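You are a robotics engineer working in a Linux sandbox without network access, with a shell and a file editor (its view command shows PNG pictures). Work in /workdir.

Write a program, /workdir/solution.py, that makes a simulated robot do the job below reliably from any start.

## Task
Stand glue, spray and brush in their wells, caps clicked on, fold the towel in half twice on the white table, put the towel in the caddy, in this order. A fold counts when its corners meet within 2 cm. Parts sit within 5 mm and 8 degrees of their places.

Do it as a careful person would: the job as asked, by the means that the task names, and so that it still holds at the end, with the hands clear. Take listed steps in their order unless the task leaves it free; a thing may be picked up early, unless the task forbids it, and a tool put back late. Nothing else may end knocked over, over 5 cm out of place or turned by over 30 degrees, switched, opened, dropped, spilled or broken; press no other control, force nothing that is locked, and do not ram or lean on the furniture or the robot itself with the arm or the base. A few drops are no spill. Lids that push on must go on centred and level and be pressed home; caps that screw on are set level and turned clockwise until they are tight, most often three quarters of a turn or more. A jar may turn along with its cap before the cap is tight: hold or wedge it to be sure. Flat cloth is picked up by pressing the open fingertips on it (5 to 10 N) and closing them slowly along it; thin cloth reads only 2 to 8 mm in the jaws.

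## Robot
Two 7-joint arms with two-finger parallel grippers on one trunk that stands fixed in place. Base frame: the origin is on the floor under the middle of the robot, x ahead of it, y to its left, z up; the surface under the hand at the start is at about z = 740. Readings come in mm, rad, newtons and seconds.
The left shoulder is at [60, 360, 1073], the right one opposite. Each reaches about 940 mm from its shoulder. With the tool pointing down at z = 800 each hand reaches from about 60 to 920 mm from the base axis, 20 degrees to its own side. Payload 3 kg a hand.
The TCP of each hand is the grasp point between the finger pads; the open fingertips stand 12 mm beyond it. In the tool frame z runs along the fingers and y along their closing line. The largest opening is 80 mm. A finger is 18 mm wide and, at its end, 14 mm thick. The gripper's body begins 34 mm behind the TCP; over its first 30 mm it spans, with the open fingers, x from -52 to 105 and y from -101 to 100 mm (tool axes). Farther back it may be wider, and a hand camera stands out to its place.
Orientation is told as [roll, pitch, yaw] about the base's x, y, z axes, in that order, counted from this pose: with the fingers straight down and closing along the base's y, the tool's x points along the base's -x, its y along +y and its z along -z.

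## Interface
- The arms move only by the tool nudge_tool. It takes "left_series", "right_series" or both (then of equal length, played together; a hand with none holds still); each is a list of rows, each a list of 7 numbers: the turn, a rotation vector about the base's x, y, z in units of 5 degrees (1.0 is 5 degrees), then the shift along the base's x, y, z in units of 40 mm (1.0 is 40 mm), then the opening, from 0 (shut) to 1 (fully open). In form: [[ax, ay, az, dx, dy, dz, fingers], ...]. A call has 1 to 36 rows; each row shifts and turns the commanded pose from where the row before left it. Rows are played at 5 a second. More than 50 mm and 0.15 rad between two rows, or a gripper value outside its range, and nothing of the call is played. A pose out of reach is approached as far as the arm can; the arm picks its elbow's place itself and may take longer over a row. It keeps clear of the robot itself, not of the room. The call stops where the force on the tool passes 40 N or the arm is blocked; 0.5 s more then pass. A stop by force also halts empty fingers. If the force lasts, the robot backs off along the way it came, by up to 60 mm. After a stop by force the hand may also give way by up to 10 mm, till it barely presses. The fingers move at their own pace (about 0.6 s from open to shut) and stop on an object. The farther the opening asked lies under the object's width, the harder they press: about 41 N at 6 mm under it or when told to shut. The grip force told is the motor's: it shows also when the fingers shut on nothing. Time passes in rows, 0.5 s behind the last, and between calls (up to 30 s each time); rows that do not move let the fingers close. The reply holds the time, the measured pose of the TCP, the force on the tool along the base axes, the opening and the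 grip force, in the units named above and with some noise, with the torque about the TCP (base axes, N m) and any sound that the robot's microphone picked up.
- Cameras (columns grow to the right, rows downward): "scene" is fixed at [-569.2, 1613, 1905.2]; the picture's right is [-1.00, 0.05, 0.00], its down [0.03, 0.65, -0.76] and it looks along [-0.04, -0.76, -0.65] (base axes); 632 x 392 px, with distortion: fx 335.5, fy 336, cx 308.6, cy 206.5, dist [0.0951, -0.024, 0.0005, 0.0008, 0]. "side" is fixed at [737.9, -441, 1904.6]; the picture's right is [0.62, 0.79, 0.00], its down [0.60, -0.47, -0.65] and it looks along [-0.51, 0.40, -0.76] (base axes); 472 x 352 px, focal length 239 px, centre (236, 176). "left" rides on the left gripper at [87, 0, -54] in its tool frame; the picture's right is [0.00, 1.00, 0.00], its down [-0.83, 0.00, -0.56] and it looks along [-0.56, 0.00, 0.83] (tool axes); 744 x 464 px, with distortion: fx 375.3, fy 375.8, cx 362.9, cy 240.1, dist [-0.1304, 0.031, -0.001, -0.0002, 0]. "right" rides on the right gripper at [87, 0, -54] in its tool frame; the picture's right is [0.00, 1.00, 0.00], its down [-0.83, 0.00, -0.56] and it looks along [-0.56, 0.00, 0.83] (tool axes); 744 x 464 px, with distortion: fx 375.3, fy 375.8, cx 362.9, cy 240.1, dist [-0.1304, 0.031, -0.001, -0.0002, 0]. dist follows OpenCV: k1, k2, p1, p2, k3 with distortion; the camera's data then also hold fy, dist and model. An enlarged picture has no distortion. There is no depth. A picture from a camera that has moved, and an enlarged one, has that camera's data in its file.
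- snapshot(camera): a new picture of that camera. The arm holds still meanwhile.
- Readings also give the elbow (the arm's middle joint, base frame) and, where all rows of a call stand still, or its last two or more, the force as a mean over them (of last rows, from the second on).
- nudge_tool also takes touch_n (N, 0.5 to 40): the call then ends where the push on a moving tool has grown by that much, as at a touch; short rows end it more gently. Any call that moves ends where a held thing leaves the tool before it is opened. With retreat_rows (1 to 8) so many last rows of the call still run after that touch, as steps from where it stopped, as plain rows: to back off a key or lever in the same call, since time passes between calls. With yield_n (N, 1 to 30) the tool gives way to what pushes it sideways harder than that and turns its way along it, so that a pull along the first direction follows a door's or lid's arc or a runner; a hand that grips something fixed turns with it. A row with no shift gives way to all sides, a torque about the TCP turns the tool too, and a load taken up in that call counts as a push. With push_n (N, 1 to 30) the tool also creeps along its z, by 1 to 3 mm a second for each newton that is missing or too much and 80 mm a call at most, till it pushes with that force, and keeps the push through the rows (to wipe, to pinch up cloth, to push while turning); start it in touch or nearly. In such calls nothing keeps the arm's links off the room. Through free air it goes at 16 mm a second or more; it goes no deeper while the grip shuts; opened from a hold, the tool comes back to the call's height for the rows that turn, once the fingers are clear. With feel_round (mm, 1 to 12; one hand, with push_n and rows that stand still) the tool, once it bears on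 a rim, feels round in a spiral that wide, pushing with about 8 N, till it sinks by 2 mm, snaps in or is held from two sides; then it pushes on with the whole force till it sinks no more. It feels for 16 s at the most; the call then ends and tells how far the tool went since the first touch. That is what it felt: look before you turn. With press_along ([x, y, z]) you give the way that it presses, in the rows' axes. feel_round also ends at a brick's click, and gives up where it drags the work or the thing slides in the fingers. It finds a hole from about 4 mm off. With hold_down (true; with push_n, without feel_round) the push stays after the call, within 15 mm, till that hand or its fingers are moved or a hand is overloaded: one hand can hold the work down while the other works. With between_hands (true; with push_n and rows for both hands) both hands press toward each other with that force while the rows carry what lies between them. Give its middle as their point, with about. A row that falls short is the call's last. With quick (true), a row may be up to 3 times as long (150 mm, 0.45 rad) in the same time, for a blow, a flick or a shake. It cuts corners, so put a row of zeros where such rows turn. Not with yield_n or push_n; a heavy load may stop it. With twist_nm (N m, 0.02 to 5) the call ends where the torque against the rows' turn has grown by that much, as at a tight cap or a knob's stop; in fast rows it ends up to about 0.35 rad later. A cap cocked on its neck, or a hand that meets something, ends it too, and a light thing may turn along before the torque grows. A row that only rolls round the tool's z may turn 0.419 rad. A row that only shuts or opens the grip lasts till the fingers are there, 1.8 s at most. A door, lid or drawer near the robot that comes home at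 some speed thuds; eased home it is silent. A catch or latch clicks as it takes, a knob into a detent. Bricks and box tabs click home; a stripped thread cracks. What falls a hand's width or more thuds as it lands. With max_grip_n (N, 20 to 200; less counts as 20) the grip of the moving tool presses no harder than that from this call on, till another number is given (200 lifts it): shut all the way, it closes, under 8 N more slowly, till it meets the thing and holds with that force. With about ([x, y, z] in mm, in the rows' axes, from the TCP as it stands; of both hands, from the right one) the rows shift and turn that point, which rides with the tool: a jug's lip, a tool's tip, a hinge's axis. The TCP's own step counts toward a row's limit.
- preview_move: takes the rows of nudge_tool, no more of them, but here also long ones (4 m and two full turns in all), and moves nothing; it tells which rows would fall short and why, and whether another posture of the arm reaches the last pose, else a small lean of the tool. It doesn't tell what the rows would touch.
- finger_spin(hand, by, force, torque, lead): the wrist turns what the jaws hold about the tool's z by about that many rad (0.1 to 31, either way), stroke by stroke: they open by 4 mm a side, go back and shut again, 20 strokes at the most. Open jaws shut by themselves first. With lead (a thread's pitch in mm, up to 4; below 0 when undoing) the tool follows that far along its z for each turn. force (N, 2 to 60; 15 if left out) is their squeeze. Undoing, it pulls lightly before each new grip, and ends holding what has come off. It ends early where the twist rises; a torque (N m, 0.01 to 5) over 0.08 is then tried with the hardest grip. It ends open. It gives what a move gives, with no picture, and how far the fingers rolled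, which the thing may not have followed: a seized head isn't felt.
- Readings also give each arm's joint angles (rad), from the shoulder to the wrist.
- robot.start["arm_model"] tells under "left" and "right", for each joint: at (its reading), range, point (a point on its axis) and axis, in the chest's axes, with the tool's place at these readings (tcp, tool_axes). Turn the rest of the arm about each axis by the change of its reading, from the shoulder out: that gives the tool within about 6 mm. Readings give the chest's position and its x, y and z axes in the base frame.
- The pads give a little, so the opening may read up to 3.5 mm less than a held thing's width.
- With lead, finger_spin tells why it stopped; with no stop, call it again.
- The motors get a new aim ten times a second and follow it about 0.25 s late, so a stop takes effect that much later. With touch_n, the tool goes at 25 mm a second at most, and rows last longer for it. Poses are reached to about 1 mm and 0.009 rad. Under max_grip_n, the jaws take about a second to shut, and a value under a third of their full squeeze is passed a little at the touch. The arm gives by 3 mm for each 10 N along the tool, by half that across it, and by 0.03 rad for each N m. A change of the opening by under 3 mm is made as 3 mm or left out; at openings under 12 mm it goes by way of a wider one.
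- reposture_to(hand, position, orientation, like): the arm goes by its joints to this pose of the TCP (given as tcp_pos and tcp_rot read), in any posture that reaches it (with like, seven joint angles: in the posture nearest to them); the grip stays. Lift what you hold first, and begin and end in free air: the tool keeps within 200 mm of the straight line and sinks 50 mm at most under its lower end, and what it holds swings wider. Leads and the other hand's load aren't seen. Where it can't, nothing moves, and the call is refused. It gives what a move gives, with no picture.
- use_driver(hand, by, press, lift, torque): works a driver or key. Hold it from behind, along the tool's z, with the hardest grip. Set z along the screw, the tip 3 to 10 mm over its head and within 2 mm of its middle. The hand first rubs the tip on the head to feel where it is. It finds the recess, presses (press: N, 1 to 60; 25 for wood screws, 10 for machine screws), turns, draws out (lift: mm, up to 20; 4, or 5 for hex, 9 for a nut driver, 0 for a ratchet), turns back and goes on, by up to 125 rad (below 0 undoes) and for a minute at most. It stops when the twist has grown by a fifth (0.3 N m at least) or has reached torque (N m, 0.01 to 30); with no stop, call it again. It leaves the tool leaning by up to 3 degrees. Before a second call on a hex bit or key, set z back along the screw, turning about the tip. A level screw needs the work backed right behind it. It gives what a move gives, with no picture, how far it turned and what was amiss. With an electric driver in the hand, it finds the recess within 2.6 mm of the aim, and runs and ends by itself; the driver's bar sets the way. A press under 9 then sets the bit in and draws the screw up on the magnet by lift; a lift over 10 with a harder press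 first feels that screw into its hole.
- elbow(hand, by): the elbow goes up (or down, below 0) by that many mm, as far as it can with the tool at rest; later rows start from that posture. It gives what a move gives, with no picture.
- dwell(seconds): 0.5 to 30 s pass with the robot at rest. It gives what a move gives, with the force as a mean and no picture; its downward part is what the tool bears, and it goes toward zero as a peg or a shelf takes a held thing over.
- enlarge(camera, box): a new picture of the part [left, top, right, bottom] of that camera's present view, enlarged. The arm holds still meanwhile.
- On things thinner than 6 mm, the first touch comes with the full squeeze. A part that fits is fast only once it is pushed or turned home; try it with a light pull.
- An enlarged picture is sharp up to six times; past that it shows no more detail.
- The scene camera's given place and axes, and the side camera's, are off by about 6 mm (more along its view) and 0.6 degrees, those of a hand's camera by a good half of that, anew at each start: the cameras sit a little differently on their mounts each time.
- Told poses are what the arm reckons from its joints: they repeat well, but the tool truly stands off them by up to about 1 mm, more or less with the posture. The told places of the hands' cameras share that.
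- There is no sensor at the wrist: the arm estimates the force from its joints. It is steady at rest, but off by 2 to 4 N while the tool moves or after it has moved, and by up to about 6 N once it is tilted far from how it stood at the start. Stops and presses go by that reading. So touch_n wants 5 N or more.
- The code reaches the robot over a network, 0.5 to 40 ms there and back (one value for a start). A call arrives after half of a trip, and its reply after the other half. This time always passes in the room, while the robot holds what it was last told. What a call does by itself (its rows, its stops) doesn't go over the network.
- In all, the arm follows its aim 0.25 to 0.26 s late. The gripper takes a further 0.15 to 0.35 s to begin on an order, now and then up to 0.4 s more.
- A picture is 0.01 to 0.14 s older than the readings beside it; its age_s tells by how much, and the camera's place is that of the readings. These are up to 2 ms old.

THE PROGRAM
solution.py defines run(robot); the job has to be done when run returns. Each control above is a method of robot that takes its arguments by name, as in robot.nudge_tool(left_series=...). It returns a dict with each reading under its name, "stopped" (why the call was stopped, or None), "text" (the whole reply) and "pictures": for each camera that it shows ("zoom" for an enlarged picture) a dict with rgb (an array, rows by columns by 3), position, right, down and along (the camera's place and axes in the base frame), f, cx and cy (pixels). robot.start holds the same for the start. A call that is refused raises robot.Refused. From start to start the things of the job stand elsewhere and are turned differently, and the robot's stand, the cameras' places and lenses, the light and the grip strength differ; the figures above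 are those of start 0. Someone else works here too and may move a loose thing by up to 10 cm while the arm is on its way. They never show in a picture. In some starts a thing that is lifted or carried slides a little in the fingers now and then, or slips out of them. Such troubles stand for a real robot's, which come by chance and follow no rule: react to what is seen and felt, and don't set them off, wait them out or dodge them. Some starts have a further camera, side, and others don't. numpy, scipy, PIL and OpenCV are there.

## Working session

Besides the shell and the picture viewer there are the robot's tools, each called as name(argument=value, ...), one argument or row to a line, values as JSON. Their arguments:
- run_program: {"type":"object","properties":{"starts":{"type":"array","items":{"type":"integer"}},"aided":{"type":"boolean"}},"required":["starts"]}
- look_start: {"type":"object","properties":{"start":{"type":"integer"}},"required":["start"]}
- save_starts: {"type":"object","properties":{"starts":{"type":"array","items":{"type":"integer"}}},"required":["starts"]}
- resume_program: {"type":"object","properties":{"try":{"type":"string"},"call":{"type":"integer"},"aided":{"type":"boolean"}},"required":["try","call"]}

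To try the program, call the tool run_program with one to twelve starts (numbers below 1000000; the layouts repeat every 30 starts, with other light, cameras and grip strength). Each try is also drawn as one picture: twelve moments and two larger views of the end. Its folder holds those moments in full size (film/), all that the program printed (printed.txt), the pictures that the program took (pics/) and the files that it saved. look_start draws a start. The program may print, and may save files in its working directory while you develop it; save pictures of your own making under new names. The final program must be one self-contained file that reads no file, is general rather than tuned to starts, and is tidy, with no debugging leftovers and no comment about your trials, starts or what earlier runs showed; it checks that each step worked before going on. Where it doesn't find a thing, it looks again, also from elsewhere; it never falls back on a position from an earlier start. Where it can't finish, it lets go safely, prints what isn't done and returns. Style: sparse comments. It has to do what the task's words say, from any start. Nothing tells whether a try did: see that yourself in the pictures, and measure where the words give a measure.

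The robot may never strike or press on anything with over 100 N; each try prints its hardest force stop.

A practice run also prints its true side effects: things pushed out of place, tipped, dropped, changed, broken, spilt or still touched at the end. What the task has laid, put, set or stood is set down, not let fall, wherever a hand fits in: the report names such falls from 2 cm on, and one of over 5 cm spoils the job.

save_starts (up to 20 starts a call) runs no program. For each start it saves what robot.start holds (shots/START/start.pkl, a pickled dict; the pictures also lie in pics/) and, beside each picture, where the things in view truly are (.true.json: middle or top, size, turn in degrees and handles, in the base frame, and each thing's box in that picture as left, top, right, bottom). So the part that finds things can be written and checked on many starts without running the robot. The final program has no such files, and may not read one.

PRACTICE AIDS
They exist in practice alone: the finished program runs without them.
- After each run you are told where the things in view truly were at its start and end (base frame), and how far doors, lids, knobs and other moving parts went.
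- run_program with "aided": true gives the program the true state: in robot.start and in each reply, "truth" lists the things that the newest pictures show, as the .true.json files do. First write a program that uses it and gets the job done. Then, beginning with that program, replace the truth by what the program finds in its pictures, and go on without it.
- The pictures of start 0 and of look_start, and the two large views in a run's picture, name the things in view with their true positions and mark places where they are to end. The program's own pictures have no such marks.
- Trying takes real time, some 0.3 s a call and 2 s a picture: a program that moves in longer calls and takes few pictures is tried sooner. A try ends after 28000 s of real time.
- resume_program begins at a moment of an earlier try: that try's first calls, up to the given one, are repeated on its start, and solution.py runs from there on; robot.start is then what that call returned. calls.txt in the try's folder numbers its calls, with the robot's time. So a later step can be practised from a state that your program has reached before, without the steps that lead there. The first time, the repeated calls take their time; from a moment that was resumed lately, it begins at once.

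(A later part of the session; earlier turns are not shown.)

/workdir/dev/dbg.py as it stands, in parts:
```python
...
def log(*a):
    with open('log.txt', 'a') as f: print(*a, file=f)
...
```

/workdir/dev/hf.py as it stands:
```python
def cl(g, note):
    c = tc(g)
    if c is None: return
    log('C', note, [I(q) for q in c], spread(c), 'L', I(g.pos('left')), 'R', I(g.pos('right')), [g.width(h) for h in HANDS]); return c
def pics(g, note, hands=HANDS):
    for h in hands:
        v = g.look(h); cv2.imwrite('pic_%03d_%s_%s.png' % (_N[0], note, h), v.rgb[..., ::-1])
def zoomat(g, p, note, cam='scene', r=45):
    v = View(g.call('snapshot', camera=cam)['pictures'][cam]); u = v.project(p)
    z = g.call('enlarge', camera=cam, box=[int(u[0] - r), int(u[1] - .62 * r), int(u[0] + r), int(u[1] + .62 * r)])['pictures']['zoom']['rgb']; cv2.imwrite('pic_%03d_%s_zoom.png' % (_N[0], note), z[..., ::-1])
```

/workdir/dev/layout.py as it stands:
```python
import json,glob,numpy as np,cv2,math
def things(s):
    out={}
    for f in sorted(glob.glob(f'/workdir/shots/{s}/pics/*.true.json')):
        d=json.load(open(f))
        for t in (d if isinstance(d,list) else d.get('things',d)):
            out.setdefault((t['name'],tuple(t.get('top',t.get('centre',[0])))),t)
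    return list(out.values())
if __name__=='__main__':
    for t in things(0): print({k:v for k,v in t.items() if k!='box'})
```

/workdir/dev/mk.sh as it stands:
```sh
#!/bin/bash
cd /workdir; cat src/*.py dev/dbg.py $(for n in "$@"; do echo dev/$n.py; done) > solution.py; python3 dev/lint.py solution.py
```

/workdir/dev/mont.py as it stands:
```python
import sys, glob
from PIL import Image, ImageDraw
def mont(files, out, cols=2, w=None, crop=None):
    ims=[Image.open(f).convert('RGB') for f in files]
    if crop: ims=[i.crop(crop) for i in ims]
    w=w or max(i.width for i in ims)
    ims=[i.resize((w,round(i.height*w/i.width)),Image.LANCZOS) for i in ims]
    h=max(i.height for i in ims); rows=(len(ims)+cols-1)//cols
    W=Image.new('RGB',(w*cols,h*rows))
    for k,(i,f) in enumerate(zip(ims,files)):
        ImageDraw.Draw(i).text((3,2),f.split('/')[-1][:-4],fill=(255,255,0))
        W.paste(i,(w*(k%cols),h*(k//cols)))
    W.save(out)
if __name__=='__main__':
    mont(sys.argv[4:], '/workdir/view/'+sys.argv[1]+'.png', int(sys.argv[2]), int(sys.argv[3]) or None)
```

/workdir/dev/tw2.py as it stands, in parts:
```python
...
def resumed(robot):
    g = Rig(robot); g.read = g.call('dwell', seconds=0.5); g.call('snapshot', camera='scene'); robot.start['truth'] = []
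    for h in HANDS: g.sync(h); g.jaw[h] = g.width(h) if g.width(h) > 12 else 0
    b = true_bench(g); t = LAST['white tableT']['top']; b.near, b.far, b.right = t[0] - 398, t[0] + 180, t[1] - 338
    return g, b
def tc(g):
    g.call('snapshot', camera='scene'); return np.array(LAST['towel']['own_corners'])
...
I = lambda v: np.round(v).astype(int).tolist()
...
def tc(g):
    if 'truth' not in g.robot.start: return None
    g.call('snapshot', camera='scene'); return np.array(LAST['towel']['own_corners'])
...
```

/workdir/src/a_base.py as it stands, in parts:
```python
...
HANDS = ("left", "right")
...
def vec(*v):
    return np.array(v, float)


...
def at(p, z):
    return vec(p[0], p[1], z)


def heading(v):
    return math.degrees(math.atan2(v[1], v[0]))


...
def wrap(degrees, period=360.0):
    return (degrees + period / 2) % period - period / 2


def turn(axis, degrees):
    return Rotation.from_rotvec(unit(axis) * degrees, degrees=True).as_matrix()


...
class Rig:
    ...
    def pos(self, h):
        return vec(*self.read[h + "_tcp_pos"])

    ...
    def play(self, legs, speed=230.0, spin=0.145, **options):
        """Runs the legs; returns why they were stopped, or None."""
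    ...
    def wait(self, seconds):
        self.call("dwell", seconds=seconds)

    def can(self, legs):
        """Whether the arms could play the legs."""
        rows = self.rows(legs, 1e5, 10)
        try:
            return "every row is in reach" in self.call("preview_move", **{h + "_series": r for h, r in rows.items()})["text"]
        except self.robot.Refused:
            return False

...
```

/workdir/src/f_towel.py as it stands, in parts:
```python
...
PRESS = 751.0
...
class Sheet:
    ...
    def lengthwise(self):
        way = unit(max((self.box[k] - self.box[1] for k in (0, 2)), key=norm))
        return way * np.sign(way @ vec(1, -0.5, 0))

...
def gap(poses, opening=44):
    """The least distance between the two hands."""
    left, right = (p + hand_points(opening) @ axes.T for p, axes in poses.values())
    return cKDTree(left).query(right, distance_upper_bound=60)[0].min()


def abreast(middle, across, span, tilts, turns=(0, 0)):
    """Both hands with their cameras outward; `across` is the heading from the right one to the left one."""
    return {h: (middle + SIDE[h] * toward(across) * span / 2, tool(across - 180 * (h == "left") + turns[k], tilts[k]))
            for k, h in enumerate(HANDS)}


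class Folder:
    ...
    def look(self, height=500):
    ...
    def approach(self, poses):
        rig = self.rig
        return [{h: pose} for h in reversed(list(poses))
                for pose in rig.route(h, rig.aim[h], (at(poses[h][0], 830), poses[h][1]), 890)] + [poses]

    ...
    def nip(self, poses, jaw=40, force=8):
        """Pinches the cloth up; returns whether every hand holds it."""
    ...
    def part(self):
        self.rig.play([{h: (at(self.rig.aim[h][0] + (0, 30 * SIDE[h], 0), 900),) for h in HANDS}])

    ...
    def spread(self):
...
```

View /workdir/view/m.png

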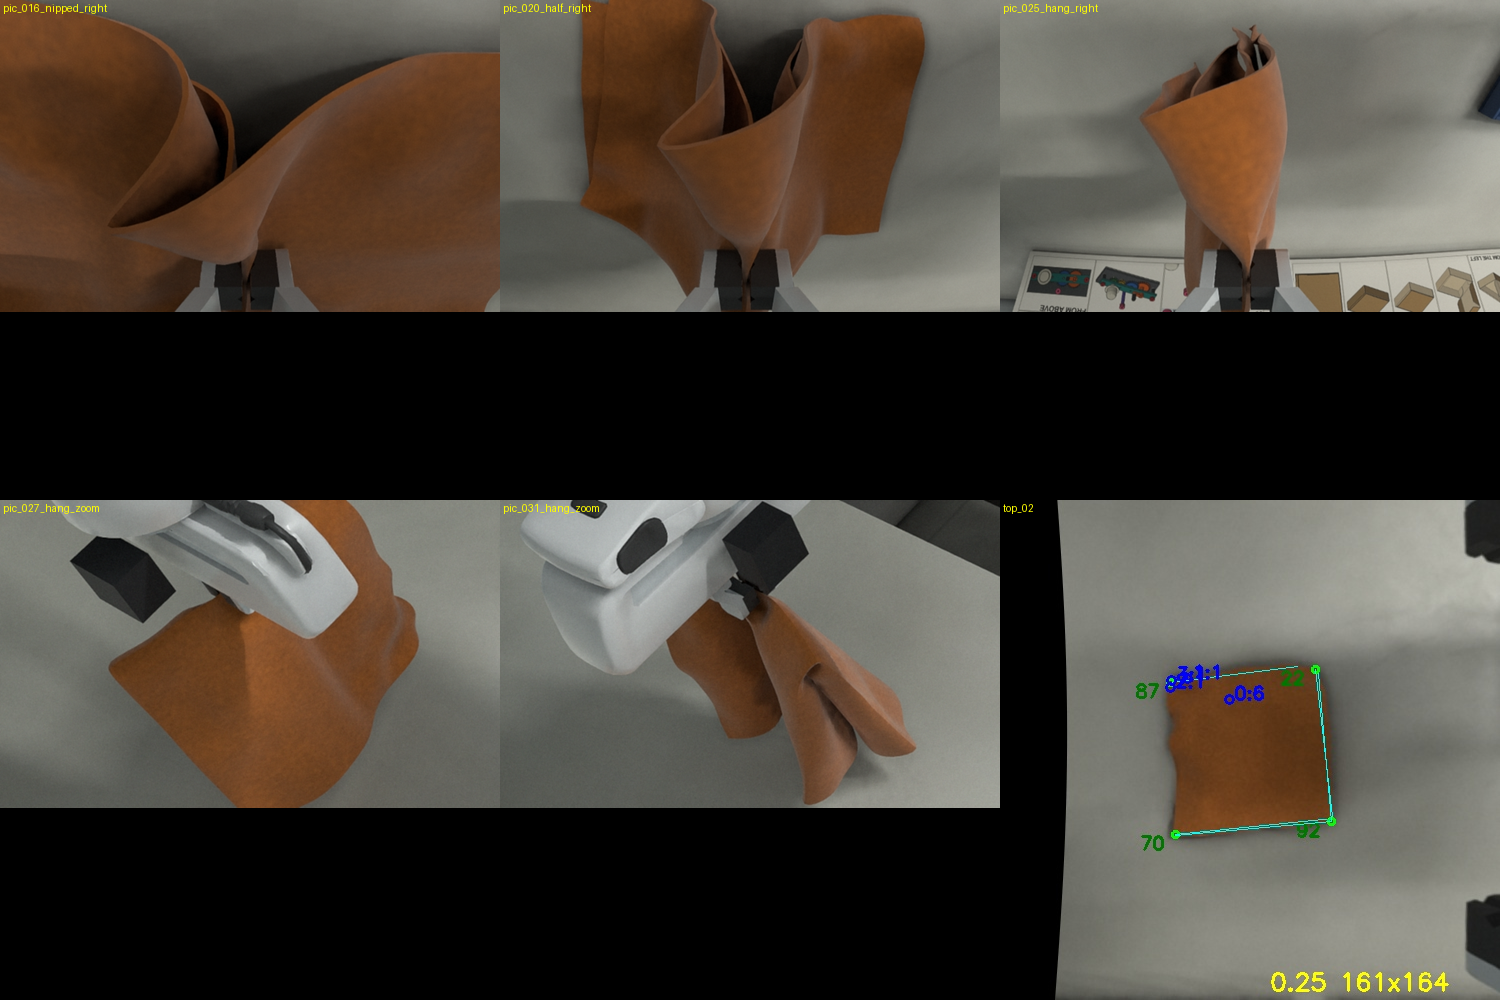

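```bash
cd /workdir; cat > dev/e33.py <<'EOF'
def run(robot):
    g, b = resumed(robot); f = Folder(b); f.place = tc(g).mean(0) + (80, 0, 0)
    s = f.look(400); mid = s.box.mean(0); a0 = wrap(heading(s.lengthwise()) + 90, 180) + 180; span = s.sides[0] - 2 * 14
    cl(g, 'strip'); log('MID', mid, a0)
    P = lambda p, z, a, t: abreast(at(p, z), a, span, t)
    for t in ((-15, -15), (-10, -20), (-20, -10), (-20, -20), (-10, -10)):
        ok = g.can(f.approach(P(mid, PRESS + 2.5, a0, t)) + [P(mid, 940, a0, t)] + [P(vec(450, mid[1], 0), 940, a, t) for a in (150, 120, 90)])
        log('CAN', t, ok, gap(P(mid, PRESS, a0, t)))
        if ok: break
    else: return
    f.nip(P(mid, PRESS + 2.5, a0, t), 48)
    cl(g, 'nipped'); pics(g, 'nipped')
    g.play([P(mid, 830, a0, t)], speed=100); cl(g, 'half')
    g.play([P(mid, 940, a0, t)], speed=100); g.wait(1); cl(g, 'hang'); pics(g, 'hang')
    x = 420; y = mid[1]
    g.play([P(vec(x, y, 0), 935, a, t) for a in np.linspace(a0, 90, 7)[1:]], speed=100, spin=0.1); g.wait(1); zoomat(g, vec(x, y, 860), 'hang')
    g.play([P(vec(x + a, y, 0), z, 90, t) for a, z in ((40, 895), (100, 860), (180, 800), (210, 770), (230, 763))], speed=150)
    cl(g, 'laid')
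    g.play([{h: (None, None, 30) for h in HANDS}]); g.play([P(vec(x + 240, y, 0), 830, 90, t)], speed=80); cl(g, 'up'); f.part()
    f.place = vec(x + 150, y, 0); f.look(400)
EOF
bash dev/mk.sh tw2 hf e33
```

```text
(no output)
```

resume_program(
  try="043_start9",
  call=225,
  aided=true,
)

```text
start 9: the program ran to its end; ended at 435 s after 43 calls; force stops 0; side effects: none; picture: runs/045_start9/film.png
truly, at the start (base frame, mm): glue stick middle [428.0, 334.0, 786.0], turned 85.0 degrees; bed spray middle [416.0, 213.0, 792.0], turned 85.0 degrees; nozzle brush middle [539.0, 261.0, 752.0], turned 175.0 degrees; glue cap middle [476.0, 207.0, 757.0], turned 85.0 degrees; spray cap middle [488.0, 329.0, 760.0], turned 85.0 degrees; towel middle [431.0, -160.0, 764.0], its own corners [[383.0, -165.0, 742.0], [428.0, -270.0, 750.0], [426.0, -155.0, 794.0], [471.0, -30.0, 741.0]], 25% lying open; white table top [646.0, -183.0, 740.0], turned -90.0 degrees; caddy top [477.0, 267.0, 744.0], turned 85.0 degrees; caddy middle [447.0, 270.0, 756.0], turned 85.0 degrees; fan carrier middle [636.0, 639.0, 764.0], turned 0.0 degrees; winder leaflet middle [935.0, -293.0, 873.0], turned -90.0 degrees; box leaflet middle [935.0, 157.0, 873.0], turned -90.0 degrees
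truly, at the end (base frame, mm): glue stick middle [428.0, 334.0, 786.0], turned 85.0 degrees; bed spray middle [416.0, 213.0, 792.0], turned 85.0 degrees; nozzle brush middle [539.0, 261.0, 752.0], turned 175.0 degrees; glue cap middle [476.0, 207.0, 757.0], turned 85.0 degrees; spray cap middle [488.0, 329.0, 760.0], turned 85.0 degrees; towel middle [588.0, -118.0, 745.0], its own corners [[513.0, -45.0, 753.0], [508.0, -43.0, 741.0], [515.0, -46.0, 741.0], [537.0, -38.0, 743.0]], 27% lying open; white table top [646.0, -183.0, 740.0], turned -90.0 degrees; caddy top [477.0, 267.0, 744.0], turned 85.0 degrees; caddy middle [447.0, 270.0, 756.0], turned 85.0 degrees
```

```bash
cd /workdir; grep -E "^(C |MID|NIP|SHEET|CAN)|preview" runs/045_start9/log.txt | cut -c1-400; python3 dev/mont.py m 3 500 runs/045_start9/pic_* runs/045_start9/top_02.jpg
```

```text
SHEET 1 area 0.50 [159. 321.] [ 567. -123.] [12.  8.  2.  2.]
C strip [[491, -276, 743], [495, -279, 741], [494, 36, 741], [492, 33, 741]] spread 315 / 315 L [430, 280, 1000] R [572, -66, 1054] [79.8, 80.0]
MID [ 566.90429688 -123.42372131    0.        ] 180.143866946372
#7 preview_move w0.3 every row is in reach
CAN (-15, -15) True 50.65571306458183
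NIP {'l': 8.2, 'r': 5.0} [(3.2, 35.7), (3.9, 35.8)]
C nipped [[490, -261, 743], [493, -264, 741], [489, 14, 741], [487, 12, 741]] spread 278 / 278 L [502, -124, 757] R [632, -123, 757] [3.2, 3.9]
C half [[487, -220, 743], [490, -223, 741], [489, -26, 741], [487, -30, 741]] spread 197 / 197 L [501, -123, 831] R [631, -124, 829] [3.2, 3.9]
C hang [[492, -130, 790], [497, -120, 783], [493, -120, 783], [486, -114, 797]] spread 17 / 19 L [501, -123, 940] R [632, -123, 939] [3.2, 3.9]
C laid [[513, -46, 754], [508, -44, 741], [515, -47, 741], [537, -39, 743]] spread 29 / 29 L [649, -57, 764] R [649, -188, 763] [3.0, 3.9]
C up [[513, -45, 753], [508, -43, 741], [515, -46, 741], [537, -38, 743]] spread 29 / 29 L [660, -57, 830] R [659, -189, 830] [30.1, 29.9]
SHEET 2 area 0.26 [161. 168.] [ 588. -123.] [3. 6. 3. 8.]
```

View /workdir/view/m.png

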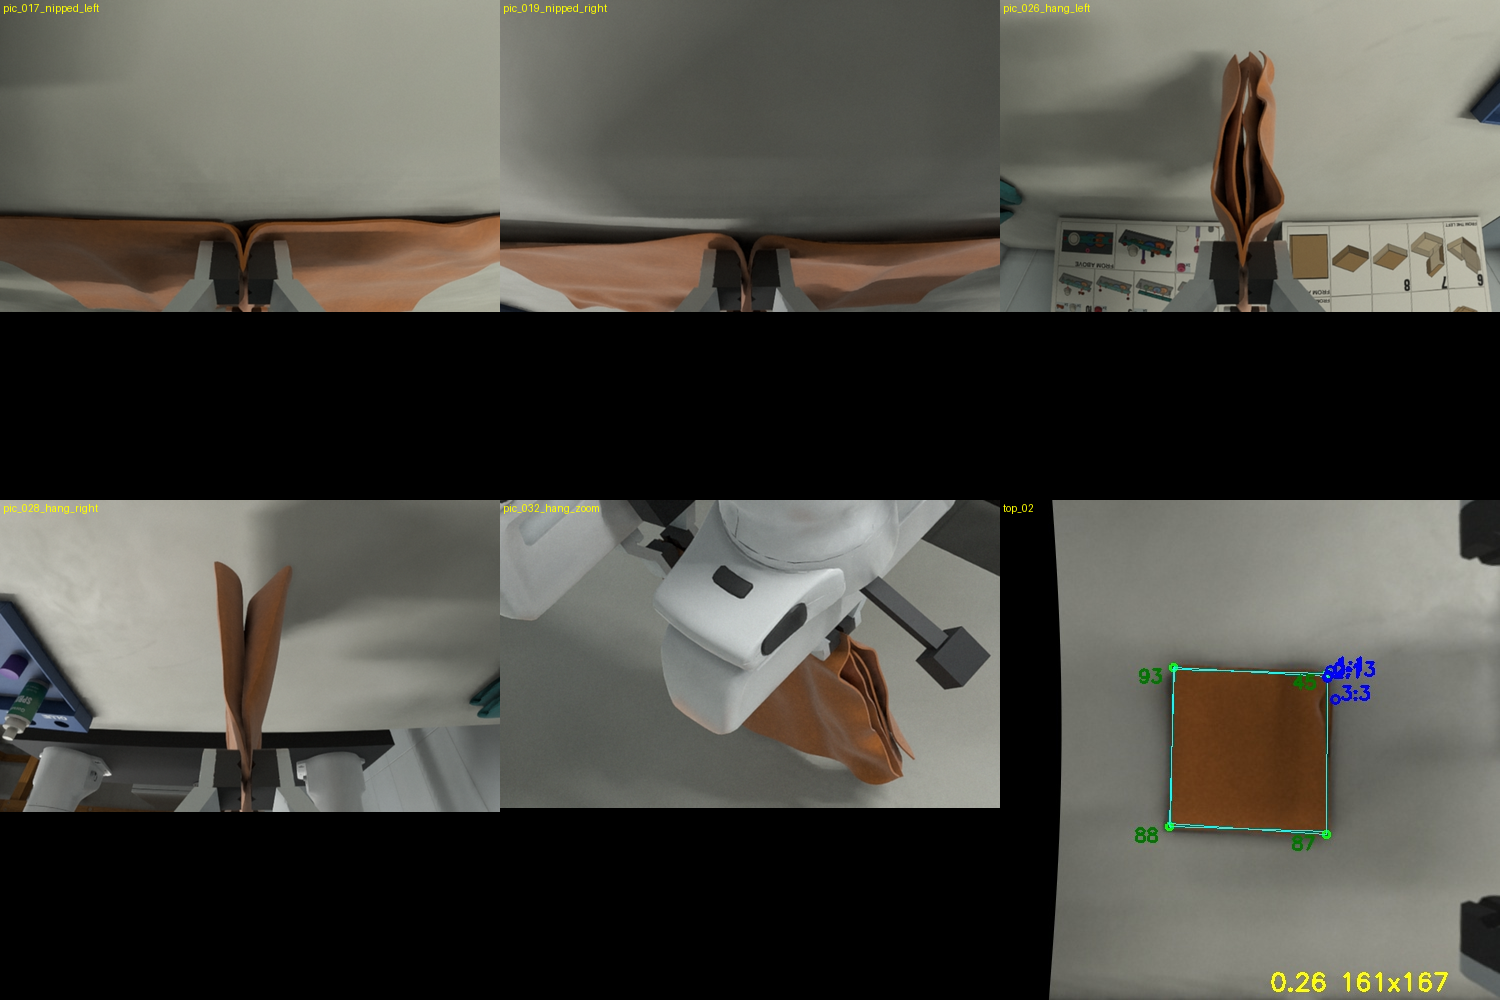

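```bash
cd /workdir; sed -n 1,110p src/c_things.py; cat dev/layout2.py | head -30; ls shots | tr '\n' ' '
```

```text
# ---------------------------------------------------------------- the caddy

FLOOR, RIM, BLOCK = 744.0, 762.0, 772.0
WELLS = {"glue": (-70.0, 143.0, 13.5), "spray": (0.0, 143.0, 17.0), "brush": (70.0, 143.0, 10.4)}


def caddy_edges():
    """Points on the caddy's upper edges, their dark-to-bright normals, and which belong to wells."""
    rays = np.array([toward(a) for a in range(0, 360, 9)])
    points = [vec(x, y, BLOCK) + r * rays for x, y, r in WELLS.values()]
    normals = [rays] * 3
    sides = [((-100, 170, BLOCK), (100, 170, BLOCK), 90, 30), ((-100, -110, RIM), (100, -110, RIM), -90, 20)]
    for x, out in ((110, 0), (-110, 180)):
        sides += [((x, 112, BLOCK), (x, 164, BLOCK), out, 10), ((x, -100, RIM), (x, 90, RIM), out, 20)]
    for a, b, out, count in sides:
        points.append(np.linspace(a, b, count))
        normals.append(np.tile(toward(out), (count, 1)))
    points = np.vstack(points)
    return points, np.vstack(normals), np.arange(len(points)) < 3 * len(rays)


class Caddy:
    """The caddy at x, y (the middle of its tray) and yaw; a fourth value lifts it."""

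    POINTS, NORMALS, IN_WELL = caddy_edges()

    def __init__(self, pose):
        self.pose = vec(*pose[:3])
        self.origin, self.axes = vec(pose[0], pose[1], pose[3] if len(pose) > 3 else 0), turn(UP, pose[2])
        self.points, self.normals = self.place(self.POINTS), self.NORMALS @ self.axes.T

    def place(self, local):
        return np.asarray(local, float) @ self.axes.T + self.origin

    def well(self, name):
        return self.place((*WELLS[name][:2], FLOOR))

    def level(self, points, margin=0.0):
        """Height of the caddy or the table under the points."""
        x, y, _ = np.moveaxis((points - self.origin) @ self.axes, -1, 0)
        inside = (abs(x) < 110 + margin) & (abs(y - 30) < 140 + margin)
        return np.select([~inside, y > 106 - margin, np.maximum(abs(x), abs(y)) > 104 - margin], [TABLE, BLOCK, RIM], FLOOR)

    def contrast(self, view, light, gap):
        rise = [view.sample(light, (self.points + d * self.normals)[None], np.nan)[0] for d in (-gap, gap)]
        return float(np.nan_to_num(np.clip(rise[1] - rise[0], -0.2, 0.7)).mean())

    def snapped(self, view):
        """The pose nearby that suits this picture best, as a first guess for its edges."""
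        light = np.where(view.open, np.log(view.image.mean(2) + 0.05), np.nan).astype(np.float32)
        pose = vec(*self.pose, 0)
        for gap, steps in ((8, (4, 4, 2, 4)), (4, (2, 2, 1, 4)), (1.5, (1, 1, 0.5, 2))):
            pose, value = climb(lambda q: Caddy(q).contrast(view, light, gap), pose, steps, 2)
        return Caddy(pose), value

    def observe(self, view, reach, hidden=None):
        pixels = view.project(self.points)
        along = view.project(self.points + np.cross(UP, self.normals)) - pixels
        normals = along[:, ::-1] * (1, -1) / (np.linalg.norm(along, axis=1, keepdims=True) + 1e-9)
        normals *= np.sign(np.sum(normals * (view.project(self.points + self.normals) - pixels), 1))[:, None]
        edges, found, seen = view.edges(pixels, normals, reach, hidden, rising=True)
        skyline = self.IN_WELL | (np.sum((view.eye - self.points) * self.normals, 1) < 0)
        return edges, normals, found & skyline, seen & skyline

    def misfit(self, view, observed):
        edges, normals, found, _ = observed
        return np.sum((view.project(self.points) - edges) * normals, 1)[found]

    def refined(self, view):
        """The caddy as this picture has it, or None if it isn't about here."""
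        caddy = self.snapped(view)[0]
        for reach in (5, 3, 2):
            observed = caddy.observe(view, reach)
            fit = least_squares(lambda q: np.r_[Caddy(q).misfit(view, observed), 0.05 * (q - caddy.pose)], caddy.pose,
                                loss="cauchy", f_scale=0.2 * reach)
            caddy = Caddy(fit.x)
        good = np.sum(abs(caddy.misfit(view, observed)) < 1.2)
        return caddy if good > max(25, 0.3 * observed[3].sum()) else None

    def centred(self, view, name, hidden):
        """The caddy shifted so that one well fits a close picture, or None if the well isn't there."""
        caddy, own = self, np.arange(len(self.points)) // 40 == list(WELLS).index(name)
        for reach in (8, 4, 2):
            edges, normals, found, seen = caddy.observe(view, reach, hidden)
            observed = edges, normals, found & own, seen
            fit = least_squares(lambda d: np.r_[Caddy(caddy.pose + (*d, 0)).misfit(view, observed), 0.3 * d], (0.0, 0.0),
                                loss="soft_l1", f_scale=0.2 * reach)
            caddy = Caddy(caddy.pose + (*fit.x, 0))
        good = np.sum(abs(caddy.misfit(view, observed)) < 1.2)
        log('  well', good, np.sum(seen & own), (caddy.pose - self.pose).round(1))
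        return caddy if good >= max(10, 0.6 * np.sum(seen & own)) else None


def find_caddy(view):
    chart = Chart((100, -700), (950, 800), 2.0)
    blue = view.sample((view.tones["blue"] & view.open).astype(np.uint8), chart.points(RIM))
    for blob in blobs(cv2.morphologyEx(blue, cv2.MORPH_CLOSE, np.ones((5, 5))), 4000)[:2]:
        middle, _, angle = cv2.minAreaRect(chart.place(outline(blob)).astype(np.float32))
        guesses = [Caddy((*(middle - 30 * toward(yaw + 90)[:2]), yaw)) for yaw in angle + np.arange(0, 360, 90)]
        caddy, value = max((guess.snapped(view) for guess in guesses), key=lambda t: t[1])
        if value > 0.3:
            return caddy
    return None


# ---------------------------------------------------------------- loose things

def drum(radius, low, high):
exec(open('/workdir/dev/layout.py').read().split("if __name__")[0])
import pickle
ims=[]
for s in range(30):
    T=things(s); im=np.full((450,750,3),60,np.uint8)
    def px(p): return (int((750-p[1])/2),int((1100-p[0])/2))
    def rect(c,size,yaw,col,fill=-1):
        a=math.radians(yaw); R=np.array([[math.cos(a),-math.sin(a)],[math.sin(a),math.cos(a)]])
        P=[np.array(c[:2])+R@(np.array(size[:2])*np.array(k)/2) for k in ((1,1),(1,-1),(-1,-1),(-1,1))]
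        cv2.fillPoly(im,[np.array([px(p) for p in P])],col); return np.array(P)
    line=f'{s:2d} '
    for t in T:
        if t['name']=='white table': rect(t['top'],t['size'],t['yaw'],(230,230,230)); line+=f"edge {t['top'][0]-395:.0f} ty {t['top'][1]:.0f} "
    for t in T:
        n=t['name']
        if n=='white table' or (n=='caddy' and 'top' in t): continue
        if n=='towel':
            cv2.fillPoly(im,[np.array([px(p) for p in t['corners']])],(0,128,255)); line+=f" towel {t['centre'][:2]}"; continue
        if 'size' not in t or 'centre' not in t: line+=' ?'+n; continue
        if n in('glue stick','bed spray','nozzle brush','glue cap','spray cap'): continue
        P=rect(t['centre'],t['size'],t.get('yaw',0),(160,60,0) if n=='caddy' else (0,160,0))
        if n=='caddy':
            c=[u for u in T if u['name']=='caddy' and 'top' in u][0]
            line+=f" caddy {c['top'][:2]} yaw {c['yaw']:.0f} ymin {P[:,1].min():.0f}"
            cv2.circle(im,px(np.array(c['top'][:2])+143*np.array([-math.sin(math.radians(c['yaw'])),math.cos(math.radians(c['yaw']))])),8,(0,0,255),-1)
        elif P[:,1].min()<300: line+=f" [{n} x{P[:,0].min():.0f}..{P[:,0].max():.0f} y{P[:,1].min():.0f}..{P[:,1].max():.0f} z{t['foot_top_z'][1]:.0f}]"
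    cv2.circle(im,px((60,360)),387,(0,0,255),1); cv2.circle(im,px((60,-360)),387,(255,0,0),1); cv2.circle(im,px((60,-360)),150,(255,0,0),1)
    cv2.putText(im,str(s),(10,440),0,1.5,(0,255,255),3)
    ims.append(cv2.resize(im,(375,225),interpolation=cv2.INTER_AREA)); print(line)
cv2.imwrite('/workdir/view/a.png',np.vstack([np.hstack(ims[k:k+5]) for k in range(0,30,5)]))
0 1 10 11 12 13 14 15 16 17 18 19 2 20 21 22 23 24 25 26 27 28 29 3 4 5 6 7 8 9 
```

```bash
cd /workdir; python3 dev/layout2.py | cut -c1-110
```

```text
 0 edge 251 ty -183  towel [480.0, -156.0] caddy [480.0, 129.0] yaw 7 ymin 7 [box leaflet x838..1032 y-53..367
 1 edge 251 ty -233  towel [453.0, -236.0] caddy [461.0, 220.0] yaw 127 ymin 30
 2 edge 251 ty -333  towel [454.0, -276.0] caddy [457.0, 165.0] yaw -133 ymin -32 [winder leaflet x838..1032 y
 3 edge 251 ty -233  towel [467.0, -154.0] caddy [424.0, 41.0] yaw 8 ymin -83
 4 edge 251 ty -333  towel [459.0, -289.0] caddy [397.0, 94.0] yaw -97 ymin -36
 5 edge 301 ty -183  towel [531.0, -126.0] caddy [539.0, 390.0] yaw 141 ymin 188
 6 edge 301 ty -283  towel [477.0, -239.0] caddy [548.0, 102.0] yaw 84 ymin -19
 7 edge 251 ty -183  towel [466.0, -181.0] caddy [470.0, 284.0] yaw 165 ymin 91
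 8 edge 351 ty -283  towel [586.0, -267.0] caddy [629.0, 24.0] yaw 1 ymin -88
 9 edge 251 ty -183  towel [431.0, -160.0] caddy [477.0, 267.0] yaw 85 ymin 148 [winder leaflet x838..1032 y-5
10 edge 251 ty -183  towel [415.0, -184.0] caddy [509.0, 303.0] yaw 174 ymin 122
11 edge 301 ty -133  towel [515.0, -121.0] caddy [468.0, 179.0] yaw -14 ymin 46 [winder leaflet x888..1082 y-4
12 edge 301 ty -283  towel [514.0, -253.0] caddy [471.0, 236.0] yaw -128 ymin 45 [box leaflet x888..1082 y-153
13 edge 251 ty -134  towel [480.0, -170.0] caddy [389.0, 223.0] yaw -21 ymin 81
14 edge 251 ty -233  towel [466.0, -280.0] caddy [629.0, 150.0] yaw 69 ymin 8 [winder leaflet x838..1032 y-553
15 edge 251 ty -333  towel [471.0, -377.0] caddy [503.0, 101.0] yaw 13 ymin -31 [winder leaflet x838..1032 y-6
16 edge 251 ty -283  towel [436.0, -273.0] caddy [461.0, 104.0] yaw -14 ymin -29
17 edge 351 ty -283  towel [550.0, -275.0] caddy [637.0, 154.0] yaw 156 ymin -47
18 edge 351 ty -333  towel [586.0, -317.0] caddy [609.0, 52.0] yaw 75 ymin -83
19 edge 251 ty -233  towel [439.0, -152.0] caddy [520.0, 318.0] yaw 163 ymin 123 [box leaflet x838..1032 y-103
20 edge 251 ty -233  towel [458.0, -222.0] caddy [423.0, 280.0] yaw -176 ymin 103 [box leaflet x838..1032 y-10
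21 edge 251 ty -233  towel [437.0, -252.0] caddy [451.0, 188.0] yaw -127 ymin -2 [winder leaflet x838..1032 y-
22 edge 251 ty -183  towel [452.0, -137.0] [winder leaflet x838..1032 y-503..-83 z1005] caddy [607.0, 249.0] y
23 edge 251 ty -134  towel [434.0, -120.0] caddy [460.0, 327.0] yaw 163 ymin 132 [box leaflet x838..1032 y-3..
24 edge 251 ty -283  towel [457.0, -262.0] caddy [461.0, 90.0] yaw -20 ymin -51 [box leaflet x838..1032 y-153.
25 edge 251 ty -233  towel [466.0, -269.0] caddy [443.0, 211.0] yaw -99 ymin 75 [winder leaflet x838..1032 y-5
26 edge 351 ty -283  towel [566.0, -277.0] caddy [566.0, 139.0] yaw -96 ymin 12
27 edge 251 ty -333  towel [446.0, -291.0] caddy [630.0, 152.0] yaw 104 ymin 4
28 edge 301 ty -283  towel [518.0, -308.0] caddy [626.0, 251.0] yaw 137 ymin 52
29 edge 251 ty -333  towel [450.0, -352.0] caddy [517.0, 195.0] yaw 155 ymin -5
```

View /workdir/view/a.png

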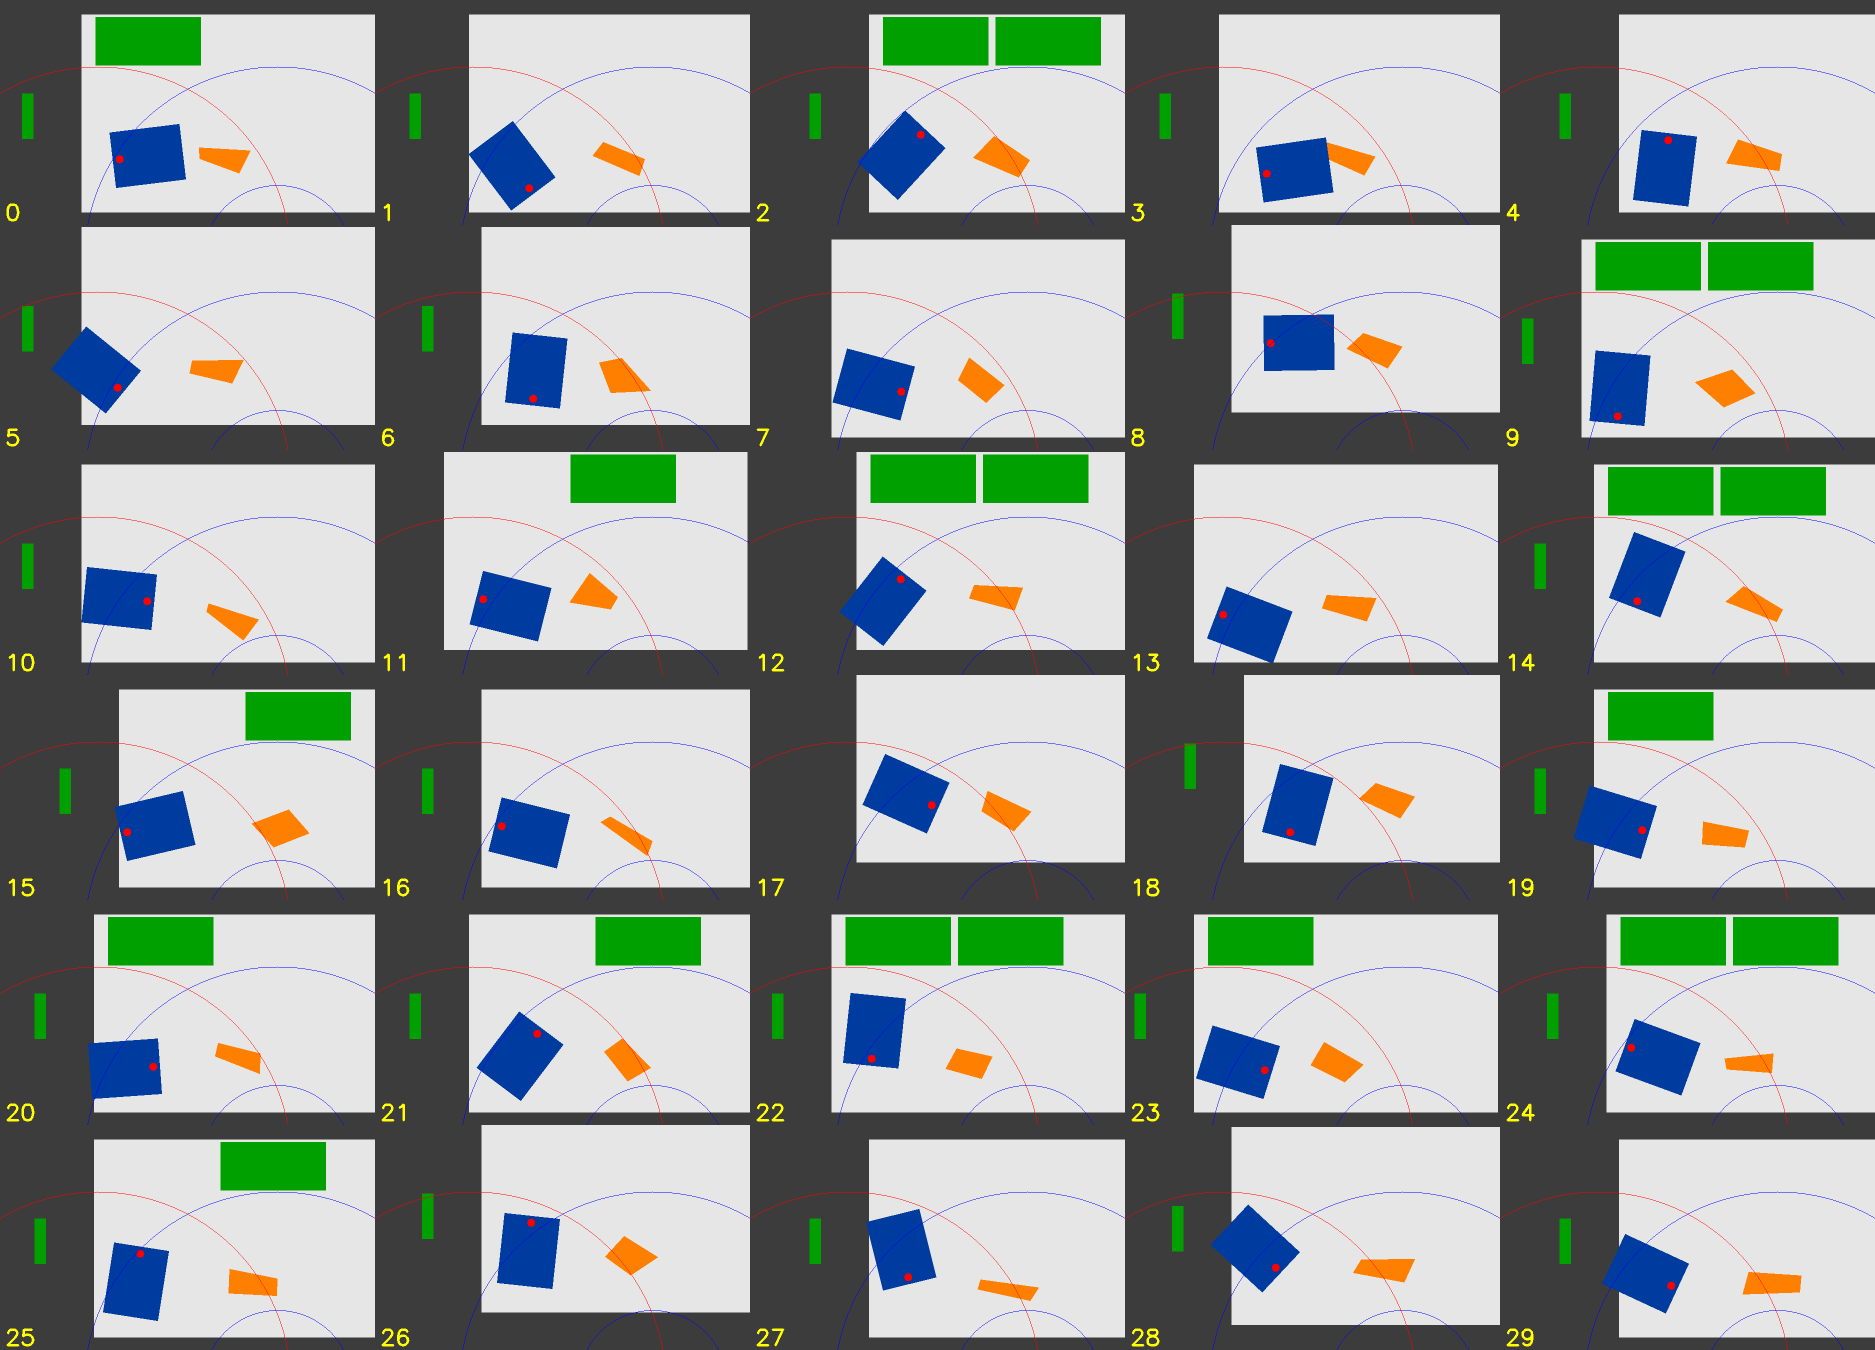

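```bash
cd /workdir; grep -n "enlarge" runs/045_start9/calls.txt; cat > dev/e34.py <<'EOF'
def rel(g, note):
    c = tc(g); m = np.median(c, axis=0); log('REL', note, spread(c), [I(q - at(m, 740)) for q in c], 'len', round(abs(m[0] - g.pos('left')[0])))
def run(robot):
    g, b = resumed(robot); f = Folder(b); y = -123; t = (-15, -15); span = 131
    P = lambda x, z: abreast(vec(x, y, z), 90, span, t)
    paths = {'shallow': ([(0, 912), (90, 888), (160, 850), (230, 785), (255, 764)], 150),
             'shallow slow': ([(0, 912), (90, 888), (160, 850), (230, 785), (255, 764)], 60),
             'shallow fast': ([(0, 925), (90, 888), (160, 850), (230, 785), (255, 764)], 245),
             'orig': ([(0, 935), (40, 895), (100, 860), (180, 800), (210, 770), (230, 763)], 150),
             'steep': ([(0, 915), (150, 764)], 150)}
    for n, (path, speed) in paths.items():
        for sg, x0 in ((1, 400), (-1, 650)):
            g.play([P(x0, 935)], speed=150); g.play([P(x0, path[0][1])], speed=100); g.wait(1)
            g.play([P(x0 + sg * a, z) for a, z in path[1:]], speed=speed)
            rel(g, '%s %d' % (n, sg))
            if n == 'shallow': pics(g, 'laid', ['left'])
            g.play([P(g.aim['left'][0][0] - sg * 100, 935)], speed=150)
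EOF
bash dev/mk.sh tw2 hf e34
```

```text
213:213 374.6 s enlarge
258:258 422.5 s enlarge
```

resume_program(
  try="045_start9",
  call=258,
  aided=true,
)

```text
start 9: the program ran to its end; ended at 517 s after 66 calls; force stops 0; side effects: bed towel is still touched; picture: runs/046_start9/film.png
truly, at the start (base frame, mm): glue stick middle [428.0, 334.0, 786.0], turned 85.0 degrees; bed spray middle [416.0, 213.0, 792.0], turned 85.0 degrees; nozzle brush middle [539.0, 261.0, 752.0], turned 175.0 degrees; glue cap middle [476.0, 207.0, 757.0], turned 85.0 degrees; spray cap middle [488.0, 329.0, 760.0], turned 85.0 degrees; towel middle [431.0, -160.0, 764.0], its own corners [[383.0, -165.0, 742.0], [428.0, -270.0, 750.0], [426.0, -155.0, 794.0], [471.0, -30.0, 741.0]], 25% lying open; white table top [646.0, -183.0, 740.0], turned -90.0 degrees; caddy top [477.0, 267.0, 744.0], turned 85.0 degrees; caddy middle [447.0, 270.0, 756.0], turned 85.0 degrees; fan carrier middle [636.0, 639.0, 764.0], turned 0.0 degrees; winder leaflet middle [935.0, -293.0, 873.0], turned -90.0 degrees; box leaflet middle [935.0, 157.0, 873.0], turned -90.0 degrees
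truly, at the end (base frame, mm): glue stick middle [428.0, 334.0, 786.0], turned 85.0 degrees; bed spray middle [416.0, 213.0, 792.0], turned 85.0 degrees; nozzle brush middle [539.0, 261.0, 752.0], turned 175.0 degrees; glue cap middle [476.0, 207.0, 757.0], turned 85.0 degrees; spray cap middle [488.0, 329.0, 760.0], turned 85.0 degrees; towel middle [610.0, -119.0, 856.0], its own corners [[609.0, -45.0, 785.0], [618.0, -46.0, 781.0], [620.0, -48.0, 780.0], [624.0, -45.0, 791.0]], 8% lying open; white table top [646.0, -183.0, 740.0], turned -90.0 degrees; caddy top [477.0, 267.0, 744.0], turned 85.0 degrees; winder leaflet middle [935.0, -293.0, 873.0], turned -90.0 degrees; box leaflet middle [935.0, 157.0, 873.0], turned -90.0 degrees; caddy middle [447.0, 270.0, 756.0], turned 85.0 degrees
```

```bash
cd /workdir; grep -E "^(REL|NOTE)|!!" runs/046_start9/log.txt | cut -c1-250; python3 dev/mont.py m 2 744 runs/046_start9/pic_*
```

```text
REL shallow 1 spread 29 / 29 [[-3, 0, 4], [-4, 0, 2], [3, -2, 1], [24, 8, 3]] len 137
REL shallow -1 spread 21 / 21 [[-16, 6, 1], [-1, 0, 1], [4, 0, 1], [1, 0, 4]] len 137
REL shallow slow 1 spread 25 / 26 [[-2, 0, 4], [-4, 0, 2], [2, 0, 1], [20, 6, 1]] len 137
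REL shallow slow -1 spread 18 / 18 [[-13, 2, 1], [1, -2, 1], [5, 0, 2], [-1, 0, 5]] len 134
REL shallow fast 1 spread 26 / 26 [[-3, -2, 4], [-6, 0, 2], [3, 0, 1], [20, 4, 1]] len 134
REL shallow fast -1 spread 23 / 23 [[-16, 4, 1], [0, 1, 1], [6, -1, 1], [0, -3, 4]] len 133
REL orig 1 spread 36 / 36 [[-1, 0, 6], [-3, 2, 4], [1, 0, 3], [33, 0, 9]] len 134
REL orig -1 spread 21 / 22 [[-14, 4, 1], [-3, 2, 1], [4, -2, 1], [3, -10, 5]] len 134
REL steep 1 spread 30 / 30 [[-3, 0, 4], [-6, 0, 2], [3, -3, 1], [24, 0, 1]] len 131
REL steep -1 spread 28 / 28 [[-21, 6, 1], [-4, 2, 1], [5, -2, 1], [4, -8, 4]] len 136
```

View /workdir/view/m.png

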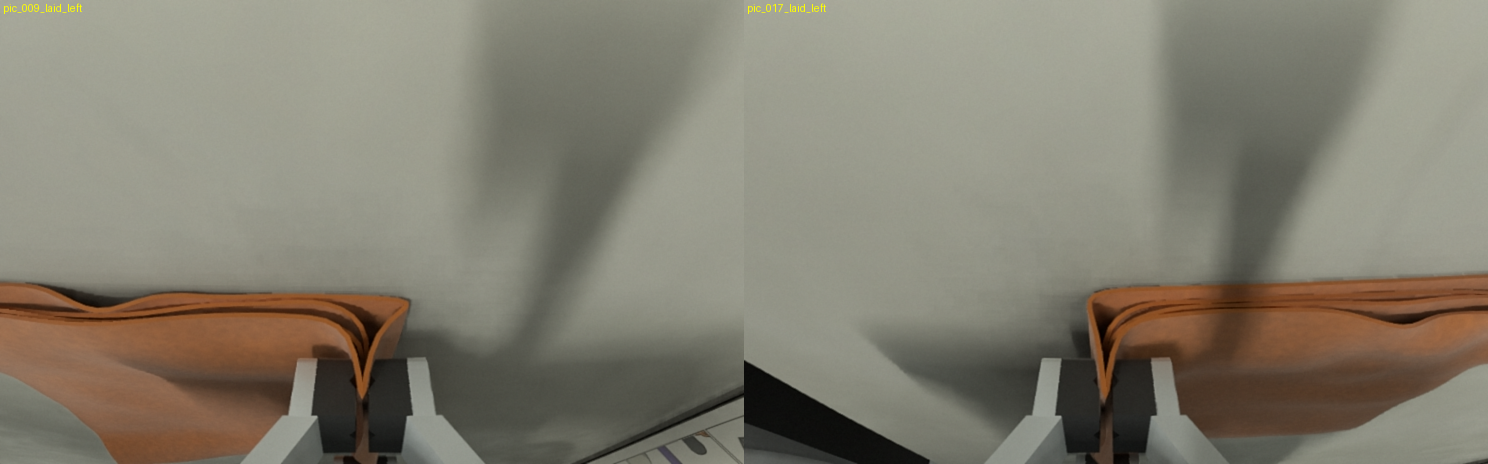

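```bash
cd /workdir; cat > dev/e34.py <<'EOF'
def rel(g, note):
    c = tc(g); m = np.median(c, axis=0); log('REL', note, spread(c), [I(q - at(m, 740)) for q in c], 'len', round(abs(m[0] - g.pos('left')[0])))
def run(robot):
    g, b = resumed(robot); f = Folder(b); y = -123; t = (-15, -15); span = 131
    def P(x, z, roll=0): return {h: (p, turn((0, 1, 0), roll) @ a) for h, (p, a) in abreast(vec(x, y, z), 90, span, t).items()}
    for roll in (0, 30, 50):
        for sg, x0 in ((1, 380), (-1, 680)):
            g.play([P(x0, 935, sg * roll)], speed=150); g.play([P(x0, 912, sg * roll)], speed=100); g.wait(1)
            a = 0
            for da, z in ((60, 880), (50, 845), (40, 820), (30, 800), (30, 785), (30, 772)):
                if z < 760 + roll * 0.9 - 20: break
                a += da; st = g.play([P(x0 + sg * a, z, sg * roll)], speed=120)
                if st: log('NOTE', st)
                if z < 850: rel(g, 'roll %d z %d dir %d' % (roll, z, sg))
            pics(g, 'laid', ['left'])
            g.play([P(g.aim['left'][0][0] - sg * 100, 935)], speed=150)
EOF
bash dev/mk.sh tw2 hf e34
```

```text
(no output)
```

resume_program(
  try="045_start9",
  call=258,
  aided=true,
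)

```text
start 9: the program ran to its end; ended at 507 s after 100 calls; force stops 1, the hardest at 40 N; side effects: bed towel is still touched; picture: runs/047_start9/film.png
truly, at the start (base frame, mm): glue stick middle [428.0, 334.0, 786.0], turned 85.0 degrees; bed spray middle [416.0, 213.0, 792.0], turned 85.0 degrees; nozzle brush middle [539.0, 261.0, 752.0], turned 175.0 degrees; glue cap middle [476.0, 207.0, 757.0], turned 85.0 degrees; spray cap middle [488.0, 329.0, 760.0], turned 85.0 degrees; towel middle [431.0, -160.0, 764.0], its own corners [[383.0, -165.0, 742.0], [428.0, -270.0, 750.0], [426.0, -155.0, 794.0], [471.0, -30.0, 741.0]], 25% lying open; white table top [646.0, -183.0, 740.0], turned -90.0 degrees; caddy top [477.0, 267.0, 744.0], turned 85.0 degrees; caddy middle [447.0, 270.0, 756.0], turned 85.0 degrees; fan carrier middle [636.0, 639.0, 764.0], turned 0.0 degrees; winder leaflet middle [935.0, -293.0, 873.0], turned -90.0 degrees; box leaflet middle [935.0, 157.0, 873.0], turned -90.0 degrees
truly, at the end (base frame, mm): glue stick middle [428.0, 334.0, 786.0], turned 85.0 degrees; bed spray middle [416.0, 213.0, 792.0], turned 85.0 degrees; nozzle brush middle [539.0, 261.0, 752.0], turned 175.0 degrees; glue cap middle [476.0, 207.0, 757.0], turned 85.0 degrees; spray cap middle [488.0, 329.0, 760.0], turned 85.0 degrees; towel middle [581.0, -138.0, 845.0], its own corners [[576.0, -51.0, 785.0], [567.0, -126.0, 742.0], [595.0, -122.0, 741.0], [590.0, -51.0, 787.0]], 8% lying open; white table top [646.0, -183.0, 740.0], turned -90.0 degrees; caddy top [477.0, 267.0, 744.0], turned 85.0 degrees; winder leaflet middle [935.0, -293.0, 873.0], turned -90.0 degrees; box leaflet middle [935.0, 157.0, 873.0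], turned -90.0 degrees; caddy middle [447.0, 270.0, 756.0], turned 85.0 degrees
```

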